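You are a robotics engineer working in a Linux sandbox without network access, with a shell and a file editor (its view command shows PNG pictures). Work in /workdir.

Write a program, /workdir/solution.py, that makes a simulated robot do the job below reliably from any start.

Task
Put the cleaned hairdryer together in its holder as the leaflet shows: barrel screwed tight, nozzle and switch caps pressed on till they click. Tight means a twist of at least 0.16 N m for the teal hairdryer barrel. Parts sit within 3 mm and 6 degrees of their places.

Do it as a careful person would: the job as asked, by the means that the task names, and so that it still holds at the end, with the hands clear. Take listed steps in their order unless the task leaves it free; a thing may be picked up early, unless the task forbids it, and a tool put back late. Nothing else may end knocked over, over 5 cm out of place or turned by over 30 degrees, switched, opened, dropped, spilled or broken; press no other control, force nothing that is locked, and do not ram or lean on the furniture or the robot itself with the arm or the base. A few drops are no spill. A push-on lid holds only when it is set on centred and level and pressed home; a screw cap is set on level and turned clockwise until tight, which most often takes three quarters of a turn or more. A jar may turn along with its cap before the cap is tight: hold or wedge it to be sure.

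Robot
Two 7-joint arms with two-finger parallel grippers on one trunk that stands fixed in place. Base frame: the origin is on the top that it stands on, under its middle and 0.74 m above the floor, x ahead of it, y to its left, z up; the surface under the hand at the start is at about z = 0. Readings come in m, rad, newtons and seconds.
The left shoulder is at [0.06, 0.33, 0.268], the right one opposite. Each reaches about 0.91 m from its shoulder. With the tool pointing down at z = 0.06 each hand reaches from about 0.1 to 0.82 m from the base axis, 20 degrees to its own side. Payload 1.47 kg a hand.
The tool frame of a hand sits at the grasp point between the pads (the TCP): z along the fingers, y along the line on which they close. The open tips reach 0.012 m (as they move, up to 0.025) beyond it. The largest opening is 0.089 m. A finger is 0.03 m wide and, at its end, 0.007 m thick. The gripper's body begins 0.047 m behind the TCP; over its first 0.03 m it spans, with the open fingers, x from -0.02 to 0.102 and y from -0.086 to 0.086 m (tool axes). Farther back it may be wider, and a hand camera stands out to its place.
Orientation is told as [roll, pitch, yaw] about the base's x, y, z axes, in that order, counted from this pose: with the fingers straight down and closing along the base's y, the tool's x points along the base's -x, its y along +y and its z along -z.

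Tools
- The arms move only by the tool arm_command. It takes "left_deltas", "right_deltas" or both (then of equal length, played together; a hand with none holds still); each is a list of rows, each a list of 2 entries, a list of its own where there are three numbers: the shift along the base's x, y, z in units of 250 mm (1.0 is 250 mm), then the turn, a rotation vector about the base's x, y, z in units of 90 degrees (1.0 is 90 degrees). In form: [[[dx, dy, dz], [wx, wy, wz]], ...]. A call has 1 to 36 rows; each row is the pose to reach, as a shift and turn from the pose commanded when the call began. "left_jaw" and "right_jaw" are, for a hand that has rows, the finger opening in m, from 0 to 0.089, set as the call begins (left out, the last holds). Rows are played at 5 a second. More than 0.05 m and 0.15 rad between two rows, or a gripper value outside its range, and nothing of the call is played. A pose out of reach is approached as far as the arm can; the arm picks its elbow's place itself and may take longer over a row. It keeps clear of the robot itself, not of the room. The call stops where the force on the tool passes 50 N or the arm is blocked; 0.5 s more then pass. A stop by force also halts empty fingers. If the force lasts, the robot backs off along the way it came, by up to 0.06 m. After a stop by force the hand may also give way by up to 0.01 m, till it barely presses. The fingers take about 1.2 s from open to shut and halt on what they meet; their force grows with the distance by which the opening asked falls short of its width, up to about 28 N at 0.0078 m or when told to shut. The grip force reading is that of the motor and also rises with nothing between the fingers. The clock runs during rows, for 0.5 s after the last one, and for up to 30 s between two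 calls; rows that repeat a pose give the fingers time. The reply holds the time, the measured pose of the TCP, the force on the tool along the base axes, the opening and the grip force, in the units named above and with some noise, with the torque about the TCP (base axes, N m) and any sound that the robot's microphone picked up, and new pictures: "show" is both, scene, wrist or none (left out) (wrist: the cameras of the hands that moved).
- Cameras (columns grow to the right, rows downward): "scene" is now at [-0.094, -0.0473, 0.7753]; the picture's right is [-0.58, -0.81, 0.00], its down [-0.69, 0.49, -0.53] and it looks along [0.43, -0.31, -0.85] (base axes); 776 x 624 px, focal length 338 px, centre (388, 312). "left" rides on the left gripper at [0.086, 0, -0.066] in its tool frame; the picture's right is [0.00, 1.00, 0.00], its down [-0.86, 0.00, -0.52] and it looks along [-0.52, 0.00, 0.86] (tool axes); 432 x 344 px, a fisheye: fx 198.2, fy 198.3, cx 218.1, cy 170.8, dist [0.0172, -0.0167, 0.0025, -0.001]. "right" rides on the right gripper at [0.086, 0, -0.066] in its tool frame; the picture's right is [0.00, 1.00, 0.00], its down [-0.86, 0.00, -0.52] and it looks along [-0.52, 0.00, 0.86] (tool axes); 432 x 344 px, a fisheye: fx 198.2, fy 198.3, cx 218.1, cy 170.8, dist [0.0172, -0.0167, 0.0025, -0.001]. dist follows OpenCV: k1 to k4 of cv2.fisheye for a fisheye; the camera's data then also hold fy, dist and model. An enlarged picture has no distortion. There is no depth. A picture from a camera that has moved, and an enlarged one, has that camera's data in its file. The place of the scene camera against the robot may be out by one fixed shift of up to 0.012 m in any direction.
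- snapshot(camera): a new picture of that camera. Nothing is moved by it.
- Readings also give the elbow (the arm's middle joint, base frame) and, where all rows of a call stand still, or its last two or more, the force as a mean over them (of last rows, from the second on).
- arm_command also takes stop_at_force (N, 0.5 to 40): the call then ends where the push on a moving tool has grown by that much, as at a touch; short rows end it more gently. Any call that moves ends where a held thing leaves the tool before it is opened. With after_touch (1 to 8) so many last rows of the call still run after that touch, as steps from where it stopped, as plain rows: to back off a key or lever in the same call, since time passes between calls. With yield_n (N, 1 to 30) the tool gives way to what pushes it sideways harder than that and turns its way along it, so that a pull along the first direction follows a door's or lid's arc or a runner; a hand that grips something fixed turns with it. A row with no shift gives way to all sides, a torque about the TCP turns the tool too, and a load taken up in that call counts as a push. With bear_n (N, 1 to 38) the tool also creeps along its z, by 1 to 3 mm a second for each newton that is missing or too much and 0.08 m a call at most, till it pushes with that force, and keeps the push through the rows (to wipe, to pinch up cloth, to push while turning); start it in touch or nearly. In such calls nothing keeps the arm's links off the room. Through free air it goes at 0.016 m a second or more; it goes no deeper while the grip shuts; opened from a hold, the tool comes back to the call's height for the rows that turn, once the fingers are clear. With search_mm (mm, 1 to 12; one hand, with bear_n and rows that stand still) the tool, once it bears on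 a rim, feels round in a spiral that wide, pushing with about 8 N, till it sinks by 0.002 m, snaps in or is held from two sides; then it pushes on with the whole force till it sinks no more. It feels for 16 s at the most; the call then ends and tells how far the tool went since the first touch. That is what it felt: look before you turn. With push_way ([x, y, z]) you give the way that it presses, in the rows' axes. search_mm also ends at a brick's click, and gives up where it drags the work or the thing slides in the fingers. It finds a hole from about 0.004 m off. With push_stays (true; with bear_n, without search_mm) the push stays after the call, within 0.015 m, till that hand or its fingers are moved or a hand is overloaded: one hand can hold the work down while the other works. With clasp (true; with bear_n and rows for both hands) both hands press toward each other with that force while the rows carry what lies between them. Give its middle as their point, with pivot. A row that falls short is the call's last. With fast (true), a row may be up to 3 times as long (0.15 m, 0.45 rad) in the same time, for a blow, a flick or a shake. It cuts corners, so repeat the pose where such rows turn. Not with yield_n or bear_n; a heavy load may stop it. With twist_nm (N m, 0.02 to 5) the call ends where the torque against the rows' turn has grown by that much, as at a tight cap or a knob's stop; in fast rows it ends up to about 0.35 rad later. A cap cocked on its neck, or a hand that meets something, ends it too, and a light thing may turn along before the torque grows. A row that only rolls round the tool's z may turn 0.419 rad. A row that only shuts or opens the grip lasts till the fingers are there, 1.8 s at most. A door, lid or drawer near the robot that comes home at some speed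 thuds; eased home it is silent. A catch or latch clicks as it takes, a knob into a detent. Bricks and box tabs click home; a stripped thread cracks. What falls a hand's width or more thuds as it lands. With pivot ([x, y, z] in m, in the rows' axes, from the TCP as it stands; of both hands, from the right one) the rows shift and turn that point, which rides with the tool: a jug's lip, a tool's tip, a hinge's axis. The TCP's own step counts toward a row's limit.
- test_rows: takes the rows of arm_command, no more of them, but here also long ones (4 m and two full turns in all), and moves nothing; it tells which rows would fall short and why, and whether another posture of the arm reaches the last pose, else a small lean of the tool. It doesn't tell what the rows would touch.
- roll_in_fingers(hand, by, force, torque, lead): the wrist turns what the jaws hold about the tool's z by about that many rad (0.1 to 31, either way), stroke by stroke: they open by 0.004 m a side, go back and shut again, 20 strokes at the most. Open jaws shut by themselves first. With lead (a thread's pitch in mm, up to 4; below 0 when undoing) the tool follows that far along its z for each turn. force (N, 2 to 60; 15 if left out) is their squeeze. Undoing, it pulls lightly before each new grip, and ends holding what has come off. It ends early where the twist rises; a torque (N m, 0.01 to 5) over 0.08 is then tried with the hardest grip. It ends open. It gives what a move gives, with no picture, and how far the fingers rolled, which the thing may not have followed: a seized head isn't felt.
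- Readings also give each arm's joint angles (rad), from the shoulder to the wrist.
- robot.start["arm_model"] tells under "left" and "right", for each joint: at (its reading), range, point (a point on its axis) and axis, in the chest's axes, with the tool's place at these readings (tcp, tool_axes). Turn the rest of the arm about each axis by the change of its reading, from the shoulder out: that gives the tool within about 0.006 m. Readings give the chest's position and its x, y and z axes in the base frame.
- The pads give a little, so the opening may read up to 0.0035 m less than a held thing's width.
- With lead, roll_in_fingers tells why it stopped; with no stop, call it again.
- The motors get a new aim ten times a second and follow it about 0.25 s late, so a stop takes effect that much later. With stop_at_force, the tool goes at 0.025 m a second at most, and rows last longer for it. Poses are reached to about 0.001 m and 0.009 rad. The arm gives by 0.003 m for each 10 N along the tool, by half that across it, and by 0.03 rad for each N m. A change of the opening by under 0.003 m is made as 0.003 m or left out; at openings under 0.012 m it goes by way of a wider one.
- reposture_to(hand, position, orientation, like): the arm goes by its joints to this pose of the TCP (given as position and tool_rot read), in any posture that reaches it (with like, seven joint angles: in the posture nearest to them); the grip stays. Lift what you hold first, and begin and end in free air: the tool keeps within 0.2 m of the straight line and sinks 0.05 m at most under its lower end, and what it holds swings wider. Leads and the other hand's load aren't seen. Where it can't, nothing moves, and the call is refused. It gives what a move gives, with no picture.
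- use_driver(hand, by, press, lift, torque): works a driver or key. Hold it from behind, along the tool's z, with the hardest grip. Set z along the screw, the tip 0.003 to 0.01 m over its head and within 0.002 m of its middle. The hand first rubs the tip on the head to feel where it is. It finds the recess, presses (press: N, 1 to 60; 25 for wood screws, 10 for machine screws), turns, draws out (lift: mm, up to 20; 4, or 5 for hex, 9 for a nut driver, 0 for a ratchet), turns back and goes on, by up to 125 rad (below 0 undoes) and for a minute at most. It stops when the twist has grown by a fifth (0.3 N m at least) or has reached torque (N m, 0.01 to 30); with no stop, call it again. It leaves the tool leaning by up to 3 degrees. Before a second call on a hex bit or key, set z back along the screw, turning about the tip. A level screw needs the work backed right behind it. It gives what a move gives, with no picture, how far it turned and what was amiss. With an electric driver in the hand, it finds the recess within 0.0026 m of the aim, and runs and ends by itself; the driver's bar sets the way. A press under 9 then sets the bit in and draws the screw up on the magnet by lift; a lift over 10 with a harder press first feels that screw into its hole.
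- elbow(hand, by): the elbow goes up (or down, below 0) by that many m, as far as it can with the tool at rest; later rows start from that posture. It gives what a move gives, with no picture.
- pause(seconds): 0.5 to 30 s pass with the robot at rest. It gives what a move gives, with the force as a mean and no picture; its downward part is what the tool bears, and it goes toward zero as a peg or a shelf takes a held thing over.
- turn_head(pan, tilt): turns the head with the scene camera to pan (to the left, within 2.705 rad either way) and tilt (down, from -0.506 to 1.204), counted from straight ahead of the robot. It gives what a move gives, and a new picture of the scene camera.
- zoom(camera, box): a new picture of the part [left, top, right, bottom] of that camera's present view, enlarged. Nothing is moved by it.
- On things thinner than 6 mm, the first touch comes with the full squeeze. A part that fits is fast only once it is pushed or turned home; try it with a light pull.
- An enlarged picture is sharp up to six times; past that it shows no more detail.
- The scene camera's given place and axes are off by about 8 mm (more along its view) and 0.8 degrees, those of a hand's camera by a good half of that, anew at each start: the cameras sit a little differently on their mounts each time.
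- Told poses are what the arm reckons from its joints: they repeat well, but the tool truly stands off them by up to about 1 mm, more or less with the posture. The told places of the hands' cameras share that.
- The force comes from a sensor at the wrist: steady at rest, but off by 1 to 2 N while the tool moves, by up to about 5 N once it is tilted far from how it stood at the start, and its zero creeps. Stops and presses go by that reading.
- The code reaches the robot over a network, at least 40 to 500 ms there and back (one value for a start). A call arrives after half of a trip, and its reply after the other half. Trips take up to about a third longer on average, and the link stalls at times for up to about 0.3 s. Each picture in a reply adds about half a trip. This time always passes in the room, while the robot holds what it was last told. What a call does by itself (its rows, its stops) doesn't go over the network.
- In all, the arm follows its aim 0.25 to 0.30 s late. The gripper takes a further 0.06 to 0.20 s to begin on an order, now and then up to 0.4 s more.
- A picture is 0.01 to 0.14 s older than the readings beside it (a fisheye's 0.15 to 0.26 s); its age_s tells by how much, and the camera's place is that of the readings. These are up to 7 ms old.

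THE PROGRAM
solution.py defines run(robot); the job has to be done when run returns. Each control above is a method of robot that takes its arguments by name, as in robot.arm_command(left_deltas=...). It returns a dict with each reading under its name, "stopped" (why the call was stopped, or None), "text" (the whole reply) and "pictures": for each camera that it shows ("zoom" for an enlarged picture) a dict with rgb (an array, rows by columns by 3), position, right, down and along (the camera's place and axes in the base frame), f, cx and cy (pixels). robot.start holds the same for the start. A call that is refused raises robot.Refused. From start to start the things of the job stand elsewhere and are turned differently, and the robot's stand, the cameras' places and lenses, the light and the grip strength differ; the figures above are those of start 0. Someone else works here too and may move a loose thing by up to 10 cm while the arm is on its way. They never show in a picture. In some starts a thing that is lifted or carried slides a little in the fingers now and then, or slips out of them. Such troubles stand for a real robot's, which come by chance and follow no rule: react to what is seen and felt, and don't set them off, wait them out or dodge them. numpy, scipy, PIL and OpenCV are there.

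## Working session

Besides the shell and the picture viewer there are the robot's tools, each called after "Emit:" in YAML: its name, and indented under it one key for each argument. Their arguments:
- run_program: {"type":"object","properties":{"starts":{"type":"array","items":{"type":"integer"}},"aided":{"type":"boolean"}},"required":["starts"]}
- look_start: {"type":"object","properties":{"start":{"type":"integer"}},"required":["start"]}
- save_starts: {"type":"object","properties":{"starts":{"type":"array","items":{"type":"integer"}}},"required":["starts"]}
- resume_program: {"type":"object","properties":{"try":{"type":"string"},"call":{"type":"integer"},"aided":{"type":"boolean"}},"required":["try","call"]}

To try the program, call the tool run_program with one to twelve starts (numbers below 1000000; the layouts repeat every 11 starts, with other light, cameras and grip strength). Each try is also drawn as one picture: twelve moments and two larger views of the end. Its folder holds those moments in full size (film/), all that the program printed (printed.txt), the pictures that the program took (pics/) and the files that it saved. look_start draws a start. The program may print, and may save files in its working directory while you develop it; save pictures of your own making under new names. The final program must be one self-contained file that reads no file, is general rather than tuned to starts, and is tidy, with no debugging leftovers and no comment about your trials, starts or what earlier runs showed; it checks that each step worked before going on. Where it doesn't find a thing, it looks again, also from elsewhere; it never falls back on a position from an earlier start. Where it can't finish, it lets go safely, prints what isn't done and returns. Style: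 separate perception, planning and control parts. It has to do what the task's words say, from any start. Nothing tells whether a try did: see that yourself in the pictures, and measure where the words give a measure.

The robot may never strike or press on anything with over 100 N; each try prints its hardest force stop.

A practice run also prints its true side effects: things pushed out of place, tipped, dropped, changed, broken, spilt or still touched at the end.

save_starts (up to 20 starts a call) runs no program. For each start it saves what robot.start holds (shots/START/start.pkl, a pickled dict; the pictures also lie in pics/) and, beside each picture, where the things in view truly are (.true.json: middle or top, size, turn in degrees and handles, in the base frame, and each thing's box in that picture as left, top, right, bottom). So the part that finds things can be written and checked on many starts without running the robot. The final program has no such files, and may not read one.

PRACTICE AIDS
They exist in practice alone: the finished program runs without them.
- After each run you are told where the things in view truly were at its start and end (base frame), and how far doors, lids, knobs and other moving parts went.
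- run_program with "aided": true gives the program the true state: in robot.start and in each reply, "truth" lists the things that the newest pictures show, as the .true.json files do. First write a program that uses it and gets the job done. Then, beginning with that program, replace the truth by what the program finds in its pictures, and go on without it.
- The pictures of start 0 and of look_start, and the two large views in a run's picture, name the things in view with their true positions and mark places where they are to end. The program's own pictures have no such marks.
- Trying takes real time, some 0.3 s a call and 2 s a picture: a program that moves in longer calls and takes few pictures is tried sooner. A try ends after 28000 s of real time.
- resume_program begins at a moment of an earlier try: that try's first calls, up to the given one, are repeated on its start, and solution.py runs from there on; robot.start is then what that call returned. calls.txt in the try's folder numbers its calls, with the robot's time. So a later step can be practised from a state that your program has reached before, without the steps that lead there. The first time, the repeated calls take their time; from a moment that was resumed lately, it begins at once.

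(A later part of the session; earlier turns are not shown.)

View /workdir/pics/v.png

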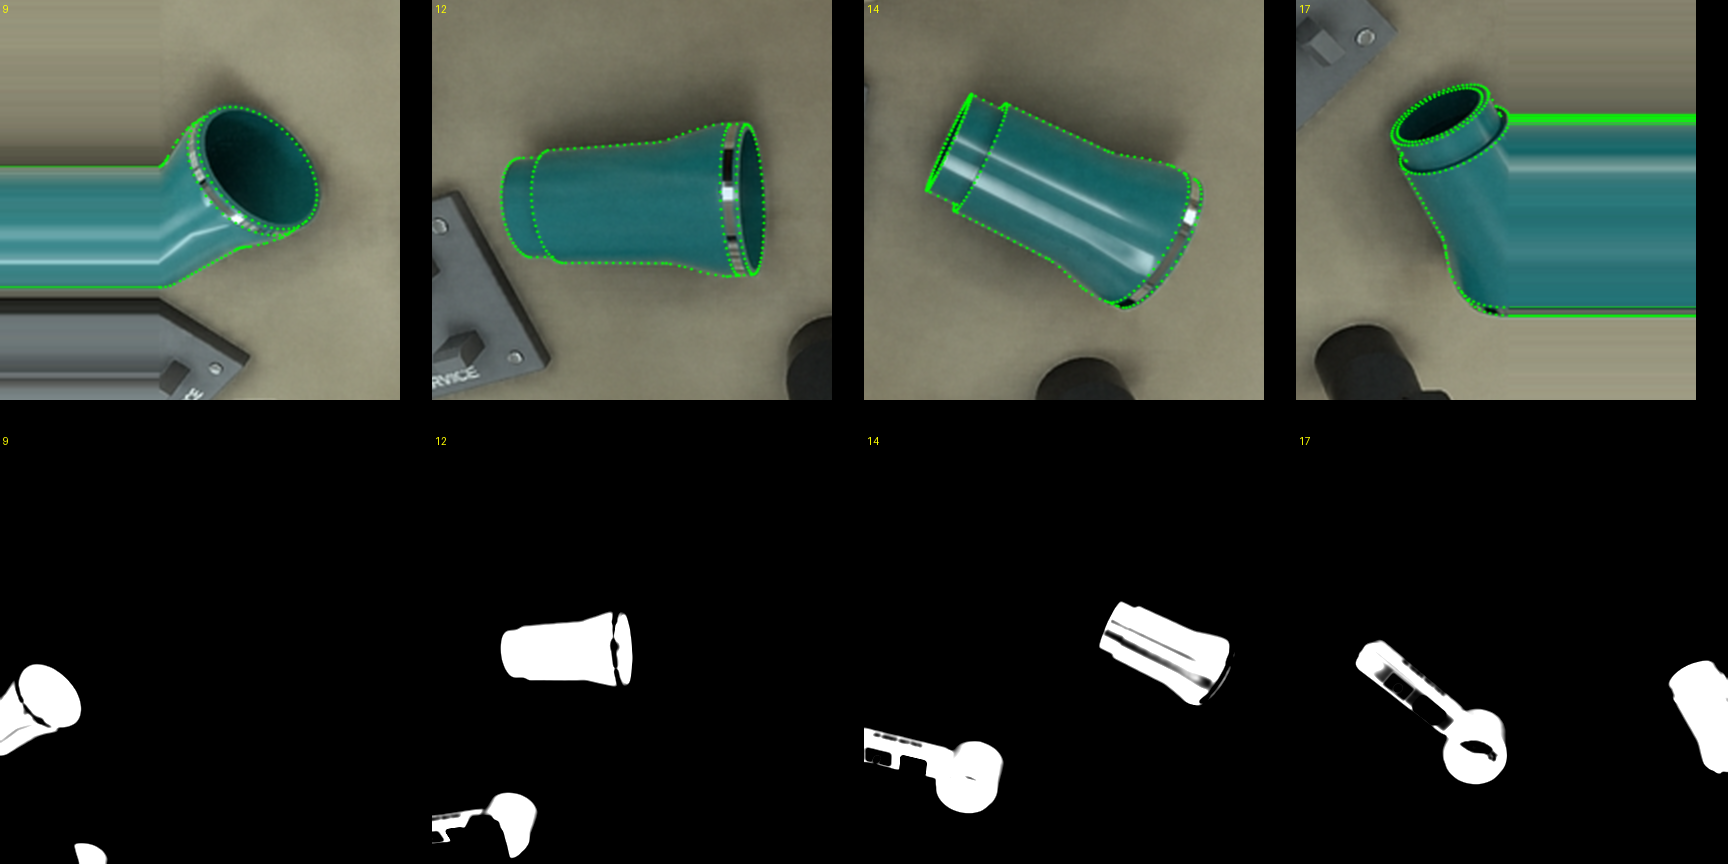

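```bash
cd /workdir && wc -l src/*.py dev/*.py && cat src/a_base.py src/b_shapes.py
```

```text
   103 src/a_base.py
   262 src/b_shapes.py
   403 src/c_vision.py
    89 src/d_scene.py
   264 src/e_plan.py
   106 src/f_arm.py
   349 src/g_job.py
    62 dev/base.py
    25 dev/dims.py
    21 dev/e1.py
    22 dev/e10.py
    12 dev/e2.py
    21 dev/e3.py
    27 dev/e4.py
    17 dev/e5.py
    23 dev/e6.py
    13 dev/e7.py
    13 dev/e8.py
    18 dev/e9.py
    42 dev/kin.py
   104 dev/lib.py
    10 dev/m1.py
    18 dev/m2.py
    24 dev/m3.py
    18 dev/m4.py
    25 dev/m5.py
    15 dev/m6.py
    30 dev/m7.py
    13 dev/m8.py
    81 dev/meas.py
    37 dev/mech.py
     2 dev/model1.py
    51 dev/off.py
    49 dev/rec.py
     8 dev/recs.py
    18 dev/replay.py
    10 dev/rv.py
    33 dev/s1.py
    19 dev/t1.py
     5 dev/t10.py
    19 dev/t2.py
    21 dev/t3.py
    15 dev/t4.py
    17 dev/t5.py
    16 dev/t6.py
     9 dev/t7.py
    10 dev/t8.py
    14 dev/t9.py
    16 dev/view.py
  2599 total
"""Puts the hairdryer together in its holder, in the order that its leaflet shows.

The parts are found, and their poses measured, by laying edge models of them over the pictures of the right
hand's camera. The right arm does all the work; the left one is swung out of the way.
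Lengths are in mm and angles in rad. A pose is a 4 x 4 matrix, in the base frame unless its name says otherwise.
"""
from dataclasses import dataclass, field
from functools import cached_property, lru_cache
from itertools import islice

import cv2
import numpy as np
from scipy.ndimage import maximum_filter, uniform_filter
from scipy.spatial.transform import Rotation

# ======================================================================================================================
# Geometry
# ======================================================================================================================

DEG = np.pi / 180
UP = np.array([0.0, 0.0, 1.0])


def shift(x, y, z):
    pose = np.eye(4)
    pose[:3, 3] = x, y, z
    return pose


def turn(x, y, z):
    """The pose that turns by the rotation vector (x, y, z)."""
    pose = np.eye(4)
    pose[:3, :3] = cv2.Rodrigues(np.array([x, y, z], float))[0]
    return pose


def inverse(pose):
    return np.linalg.inv(pose)


def apply(pose, points):
    return np.asarray(points) @ pose[:3, :3].T + pose[:3, 3]


def place_of(pose):
    return pose[:3, 3]


def moved(pose, by):
    return shift(*by) @ pose


def turn_between(start, end):
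    """The rotation vector, about the base's axes, that takes one orientation to the other."""
    return Rotation.from_matrix(end[:3, :3] @ start[:3, :3].T).as_rotvec()


def wrapped(angle):
    return (angle + np.pi) % (2 * np.pi) - np.pi


def bearing(vector):
    return float(np.arctan2(vector[1], vector[0]))


def toward(angle):
    return np.array([np.cos(angle), np.sin(angle), 0.0])


def tilt_of(pose):
    return float(np.arccos(np.clip(pose[2, 2], -1, 1)))


def apart(a, b):
    """The distance between two places, seen from above."""
    return float(np.hypot(a[0] - b[0], a[1] - b[1]))


def tool_pose(place, heading, lean=0.0):
    """Fingers down, the camera's side facing `heading` and lowered by `lean`; the fingers close level."""
    return shift(*place) @ turn(0, 0, heading) @ turn(0, lean, 0) @ turn(np.pi, 0, 0)


def heading_of(tool):
    return bearing(tool[:3, 1]) + np.pi / 2


def straight(start, end, step=45.0, swing=0.14):
    """Poses on the straight way from `start` (left out) to `end`."""
    way, rotation = place_of(end) - place_of(start), turn_between(start, end)
    count = max(1, int(np.ceil(max(np.linalg.norm(way) / step, np.linalg.norm(rotation) / swing))))
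    poses = []
    for share in np.arange(1, count + 1) / count:
        pose = turn(*rotation * share) @ start
        pose[:3, 3] = place_of(start) + way * share
        poses.append(pose)
    return poses


def through(corners, step=45.0, swing=0.14):
    return [pose for a, b in zip(corners, corners[1:]) for pose in straight(a, b, step, swing)]


# ======================================================================================================================
# Models of the things
# ======================================================================================================================

SAMPLING = 3.5  # between the samples on a model's edges


def unit(vectors):
    return vectors / np.maximum(np.linalg.norm(vectors, axis=-1, keepdims=True), 1e-9)


def edge_samples(starts, ends, left, right, sharp):
    """Rows of (point, direction, normal of either face, is it sharp) along straight edges."""
    starts, ends, left, right = (np.reshape(a, (-1, 3)) for a in np.broadcast_arrays(starts, ends, left, right))
    count = max(1, round(np.linalg.norm(ends - starts, axis=1).mean() / SAMPLING))
    rest = np.c_[unit(ends - starts), left, right, np.full(len(starts), float(sharp))]
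    return np.vstack([np.c_[starts + (ends - starts) * (i + 0.5) / count, rest] for i in range(count)])


def drawn(corners, normal=UP):
    """Edge samples of a line that is drawn on a flat face."""
    return np.vstack([edge_samples(np.array(a, float), np.array(b, float), normal, normal, True)
                      for a, b in zip(corners, corners[1:])])


def rectangle(x, y, z, length, width):
    return drawn([(x + a * length / 2, y + b * width / 2, z) for a, b in ((1, 1), (-1, 1), (-1, -1), (1, -1), (1, 1))])


def circle(radius, z, count=12, x=0.0, y=0.0):
    return np.array([toward(a) * radius + (x, y, z) for a in np.linspace(0, 2 * np.pi, count, endpoint=False)])


class Turned:
    """A solid round about z. Its profile of (radius, z, is it a sharp edge) runs up the outside and then inward.

    `squash` lists (z, ratio) where the section is narrower in y; a `power` above 2 squares the section off.
    """

    def __init__(self, profile, at=None, squash=((0, 1),), power=2):
        self.profile, self.squash, self.power = np.array(profile, float), np.array(squash, float).T, power
        self.at = np.eye(4) if at is None else at
        self.outside = self.profile[:np.argmax(self.profile[:, 1]) + 1]

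    def contains(self, points, slack):
        x, y, z = np.moveaxis(apply(inverse(self.at), points), -1, 0)
        radii, heights = self.outside[:, 0], self.outside[:, 1]
        reach = (np.abs(x) ** self.power + np.abs(y / np.interp(z, *self.squash)) ** self.power) ** (1 / self.power)
        return (reach < np.interp(z, heights, radii) + slack) & (z > heights[0] - slack) & (z < heights[-1] + slack)

    def edges(self):
        count = 4 * max(6, round(self.profile[:, 0].max() * np.pi / 2 / SAMPLING))
        angle = np.linspace(0, 2 * np.pi, count, endpoint=False)

        def rings(angles):
            x, y = np.cos(angles), np.sin(angles)
            scale = (np.abs(x) ** self.power + np.abs(y) ** self.power) ** (-1 / self.power)
            rows = [(0, self.profile[0, 1], 0), *self.profile, (0, self.profile[-1, 1], 0)]
            return apply(self.at, [np.c_[r * scale * x, r * scale * y * np.interp(z, *self.squash), z + 0 * x]
                                   for r, z, _ in rows])

        ring = rings(angle)
        around = rings(angle + 1e-3) - rings(angle - 1e-3)
        normal = unit(np.cross(around[1:] + around[:-1], ring[1:] - ring[:-1]))
        before, after = unit(normal + np.roll(normal, 1, 1)), unit(normal + np.roll(normal, -1, 1))
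        rims = [np.c_[ring[i], unit(around[i]), normal[i - 1], normal[i], np.full(count, sharp)]
                for i, sharp in enumerate(self.profile[:, 2], 1)]
        walls = [edge_samples(ring[i], ring[i + 1], before[i], after[i], False) for i in range(1, len(ring) - 2)]
        return np.vstack(rims + walls)


class Prism:
    """A convex outline of (x, z) corners, listed counter-clockwise and drawn out from -y to y."""

    def __init__(self, corners, y, at=None):
        self.corners, self.y, self.at = np.insert(np.array(corners, float), 1, 0, axis=1), y, np.eye(4) if at is None else at
        self.normals = unit(np.cross((0, 1, 0), np.roll(self.corners, -1, 0) - self.corners))

    def contains(self, points, slack):
        local = apply(inverse(self.at), points)
        beyond = local @ self.normals.T - (self.corners * self.normals).sum(1)
        return np.all(beyond < slack, axis=-1) & (np.abs(local[..., 1]) < self.y + slack)

    def edges(self):
        corners, normals, side = apply(self.at, self.corners), self.normals @ self.at[:3, :3].T, self.at[:3, 1]
        rows = []
        for i, corner in enumerate(corners):
            rows.append(edge_samples(corner - side * self.y, corner + side * self.y, normals[i - 1], normals[i], True))
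            rows += [edge_samples(corners[i - 1] + out * self.y, corner + out * self.y, normals[i - 1], out, True)
                     for out in (side, -side)]
        return np.vstack(rows)


def block(x0, x1, y, z0, z1, at=None):
    return Prism([(x0, z0), (x1, z0), (x1, z1), (x0, z1)], y, at)


@dataclass(eq=False)
class Shape:
    """What a thing is made of and looks like, in its own frame: z up from the middle of its foot."""
    name: str
    solids: list
    lines: list = field(default_factory=list)  # edges that are not those of its solids
    colours: dict = field(default_factory=dict)  # colour: points on the surface that have it
    extras: list = field(default_factory=list)  # solids whose edges are too faint to measure by
    period: float = 0.0  # the turn about z after which it looks the same; 0 for a round thing

    @cached_property
    def edges(self):
        return np.vstack([solid.edges() for solid in self.solids] + self.lines)

    @cached_property
    def face_offsets(self):
        return (self.edges[:, 6:12].reshape(-1, 2, 3) * self.edges[:, None, :3]).sum(2)

    @cached_property
    def points(self):
        """Points all over its surface."""
        points = np.vstack([solid.edges()[:, :3] for solid in self.solids + self.extras])
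        return points[np.unique(np.round(points / 3), axis=0, return_index=True)[1]]

    @cached_property
    def middle(self):
        return (self.points.min(0) + self.points.max(0)) / 2

    @cached_property
    def radius(self):
        return float(np.linalg.norm(self.points - self.middle, axis=1).max())

    @cached_property
    def height(self):
        return float(max(solid.edges()[:, 2].max() for solid in self.solids))

    def contains(self, points, slack=0.0):
        inside = np.zeros(len(points), bool)
        near = np.linalg.norm(points - self.middle, axis=1) < self.radius + abs(slack) + SAMPLING
        if near.any():
            inside[near] = np.any([solid.contains(points[near], slack) for solid in self.solids + self.extras], axis=0)
        return inside


@dataclass(eq=False)
class Body:
    """A shape at a pose."""
    shape: Shape
    pose: np.ndarray

    @property
    def place(self):
        return place_of(self.pose)

    @property
    def middle(self):
        return apply(self.pose, self.shape.middle)

    @property
    def points(self):
        return apply(self.pose, self.shape.points)

    def contains(self, points, slack=0.0):
        return self.shape.contains(apply(inverse(self.pose), points), slack)


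def wall(radius, low, high, count=12):
    return np.vstack([circle(radius, z, count) for z in np.linspace(low, high, 3)])


def patch(x, y, z, length, width):
    return np.array([(x + a * length / 2, y + b * width / 2, z) for a in (-1, 0, 1) for b in (-1, 1)])


def post(inner, outer, width, at):
    """A post of the holder, with its lead-in."""
    return Prism([(inner, PLATE_Z), (outer, PLATE_Z), (outer, 35.3), (inner + 3.1, 35.3), (inner, 30.2)], width / 2, at)


STEM_X = {"red": 62.3, "blue": 98.3}  # the switches on the housing's handle
PATCH_Z = 30.0
PLATE_Z = 12.0
ALONG_X = turn(0, np.pi / 2, 0)

HOLDER = Shape(
    "holder",
    [block(-59.6, 159.6, 49.8, 0, 11)] + [post(34.1, 46, 13.6, turn(0, 0, a * DEG)) for a in (60, -60, 135, -135)]
    + [post(17, 28, 15.2, shift(128.2, 0, 0) @ turn(0, 0, a * DEG)) for a in (90, -90)],
    lines=[drawn([*ring, ring[0]]) for x in (-48.4, 148.4) for y in (-38.5, 38.5) for ring in [circle(3.8, 13, 8, x, y)]],
    colours={"grey": np.vstack([patch(x, 0, PLATE_Z, 50, w) for x in (-20, 50, 120) for w in (20, 70)])},
    period=2 * np.pi)

HOUSING = Shape(
    "housing",
    [Turned([(33, 0, 0), (33, 43.5, 1), (29.1, 43.5, 0), (29.1, 53.5, 1), (27.1, 53.5, 1), (27.1, 45, 0)]),
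     Turned([(14, 28, 0), (14, 139, 0), (10.3, 142, 0)], shift(0, 0, 14) @ ALONG_X, squash=((0, 1.12),), power=5.5)],
    lines=[rectangle(x, 0, PATCH_Z, 26.2, 18.4) for x in STEM_X.values()],
    extras=[Turned([(9, 142, 0), (8, 156, 0)], shift(0, 0, 14) @ ALONG_X)]
    + [Turned([(3, PATCH_Z, 0), (3, 38, 0)], shift(x, 0, 0)) for x in STEM_X.values()],
    colours={"teal": np.vstack([wall(33, 10, 38, 8), patch(126, 0, 28, 16, 18)]),
             **{colour: patch(x, 0, PATCH_Z, 20, 13) for colour, x in STEM_X.items()}},
    period=2 * np.pi)

FILTER = Shape(
    "filter",
    [Turned([(25.5, 0, 0), (25.5, 4.4, 1), (22.55, 4.4, 1), (6.5, 4.4, 1), (6.5, 19.4, 0), (5.5, 20.9, 0)])],
    colours={"pale": np.vstack([circle(24, 4.4), circle(2, 21, 4)]), "grey": circle(16, 4.4)})

MOTOR = Shape(
    "motor", [Turned([(25.4, 0, 0), (25.4, 28, 1), (23, 28, 1), (13.6, 28, 0), (13.6, 62, 0), (11, 65, 1)])],
    colours={"black": np.vstack([wall(25.4, 6, 22), circle(24, 28)]), "steel": circle(6, 65)})

COIL = Shape(
    "coil", [Turned([(18.3, 0, 0), (18.3, 16, 1), (17.8, 17, 0), (17.8, 60, 0), (16, 61, 0)])],
    lines=[drawn([toward(a) * 3 + UP * 67.7, toward(a) * 16 + UP * 67.7]) for a in np.arange(6) * 60 * DEG],
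    extras=[Turned([(18, 60, 0), (16, 67.7, 0)])],
    colours={"copper": wall(17.8, 26, 54)}, period=60 * DEG)

SLEEVE = Shape(
    "sleeve", [Turned([(21.1, 0, 0), (21.1, 91, 1), (19.4, 91, 1), (19.4, 85, 0)])],
    colours={"beige": wall(21.1, 20, 75)})

BARREL = Shape(
    "barrel",
    [Turned([(32, 0, 1), (32.2, 2, 0), (32.4, 6.5, 1), (32.7, 12, 0), (31.7, 19, 0), (29.9, 26, 0), (27.9, 32, 0),
             (26.3, 40, 0), (26.1, 50, 0), (25.4, 70, 0), (25.1, 89.5, 1), (22.2, 89.5, 0), (22.2, 104.7, 1),
             (19.5, 104.7, 1), (19.5, 98, 0)])],
    colours={"teal": np.vstack([circle(r, z) for r, z in ((31.7, 19), (26.3, 40), (25.4, 70), (22.2, 98))])})

GRILLE = Shape(
    "grille", [Turned([(17.5, 0, 0), (18.3, 6.2, 0), (22.1, 6.2, 0), (22.1, 15.4, 1), (15.95, 15.4, 1), (15.95, 12, 0)])],
    colours={"steel": np.vstack([circle(19, 15.5), circle(1, 15.5, 3)])})

NOZZLE = Shape(
    "nozzle", [Turned([(26, 0, 0), (26, 25.7, 0), (29, 62, 1), (27, 62.01, 1), (27, 60, 0)],
                      squash=((25.7, 1), (62, 0.224), (62.01, 0.17)))],
    colours={"black": np.vstack([wall(26, 5, 24), circle(1, 45) * (27.6, 15.5, 1)])}, period=np.pi)

CAPS = {colour: Shape(colour + " cap", [Turned([(8, 0, 0), (8, 12.2, 0), (6.7, 13.8, 0)])],
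                      colours={colour: np.vstack([circle(4, 14, 6), circle(8, 7, 8)])}) for colour in STEM_X}

PARTS = [HOUSING, FILTER, MOTOR, COIL, SLEEVE, BARREL, GRILLE, NOZZLE, *CAPS.values()]

FULLY_OPEN = 89.0


def fingertips(opening):
    """How far the fingertips reach beyond the tool's origin: they swing on links as the gripper shuts."""
    return 12 + 55 * (np.sqrt(1 - (0.644 - (FULLY_OPEN - opening) / 110) ** 2) - 0.765)


@lru_cache(maxsize=256)
def gripper(opening):
    """The gripper, its camera and the wrist in the tool's frame, for an opening in whole mm."""
    tip, half = fingertips(opening), opening / 2
    widest = min(half + 45, 86)
    knuckle = [(half, -70), (widest, -70), (widest, -45), (half + 17, tip - 42), (half, tip - 42)]
    fingers = [solid for at in (turn(0, 0, np.pi / 2), turn(0, 0, -np.pi / 2)) for solid in (
        block(half, half + 7, 15, tip - 42, tip, at), block(half, half + 13, 8, tip - 42, tip - 9, at),
        Prism(knuckle, 14, at))]
    return Shape("gripper", fingers + [
        block(-23, 23, 52, -80, -47), block(-38, 38, 52, -165, -78), block(-58, -33, 25, -128, -85),
        block(70, 103, 22, -105, -72), Turned([(50, -290, 0), (50, -200, 0), (40, -195, 0), (40, -160, 0)])])
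```

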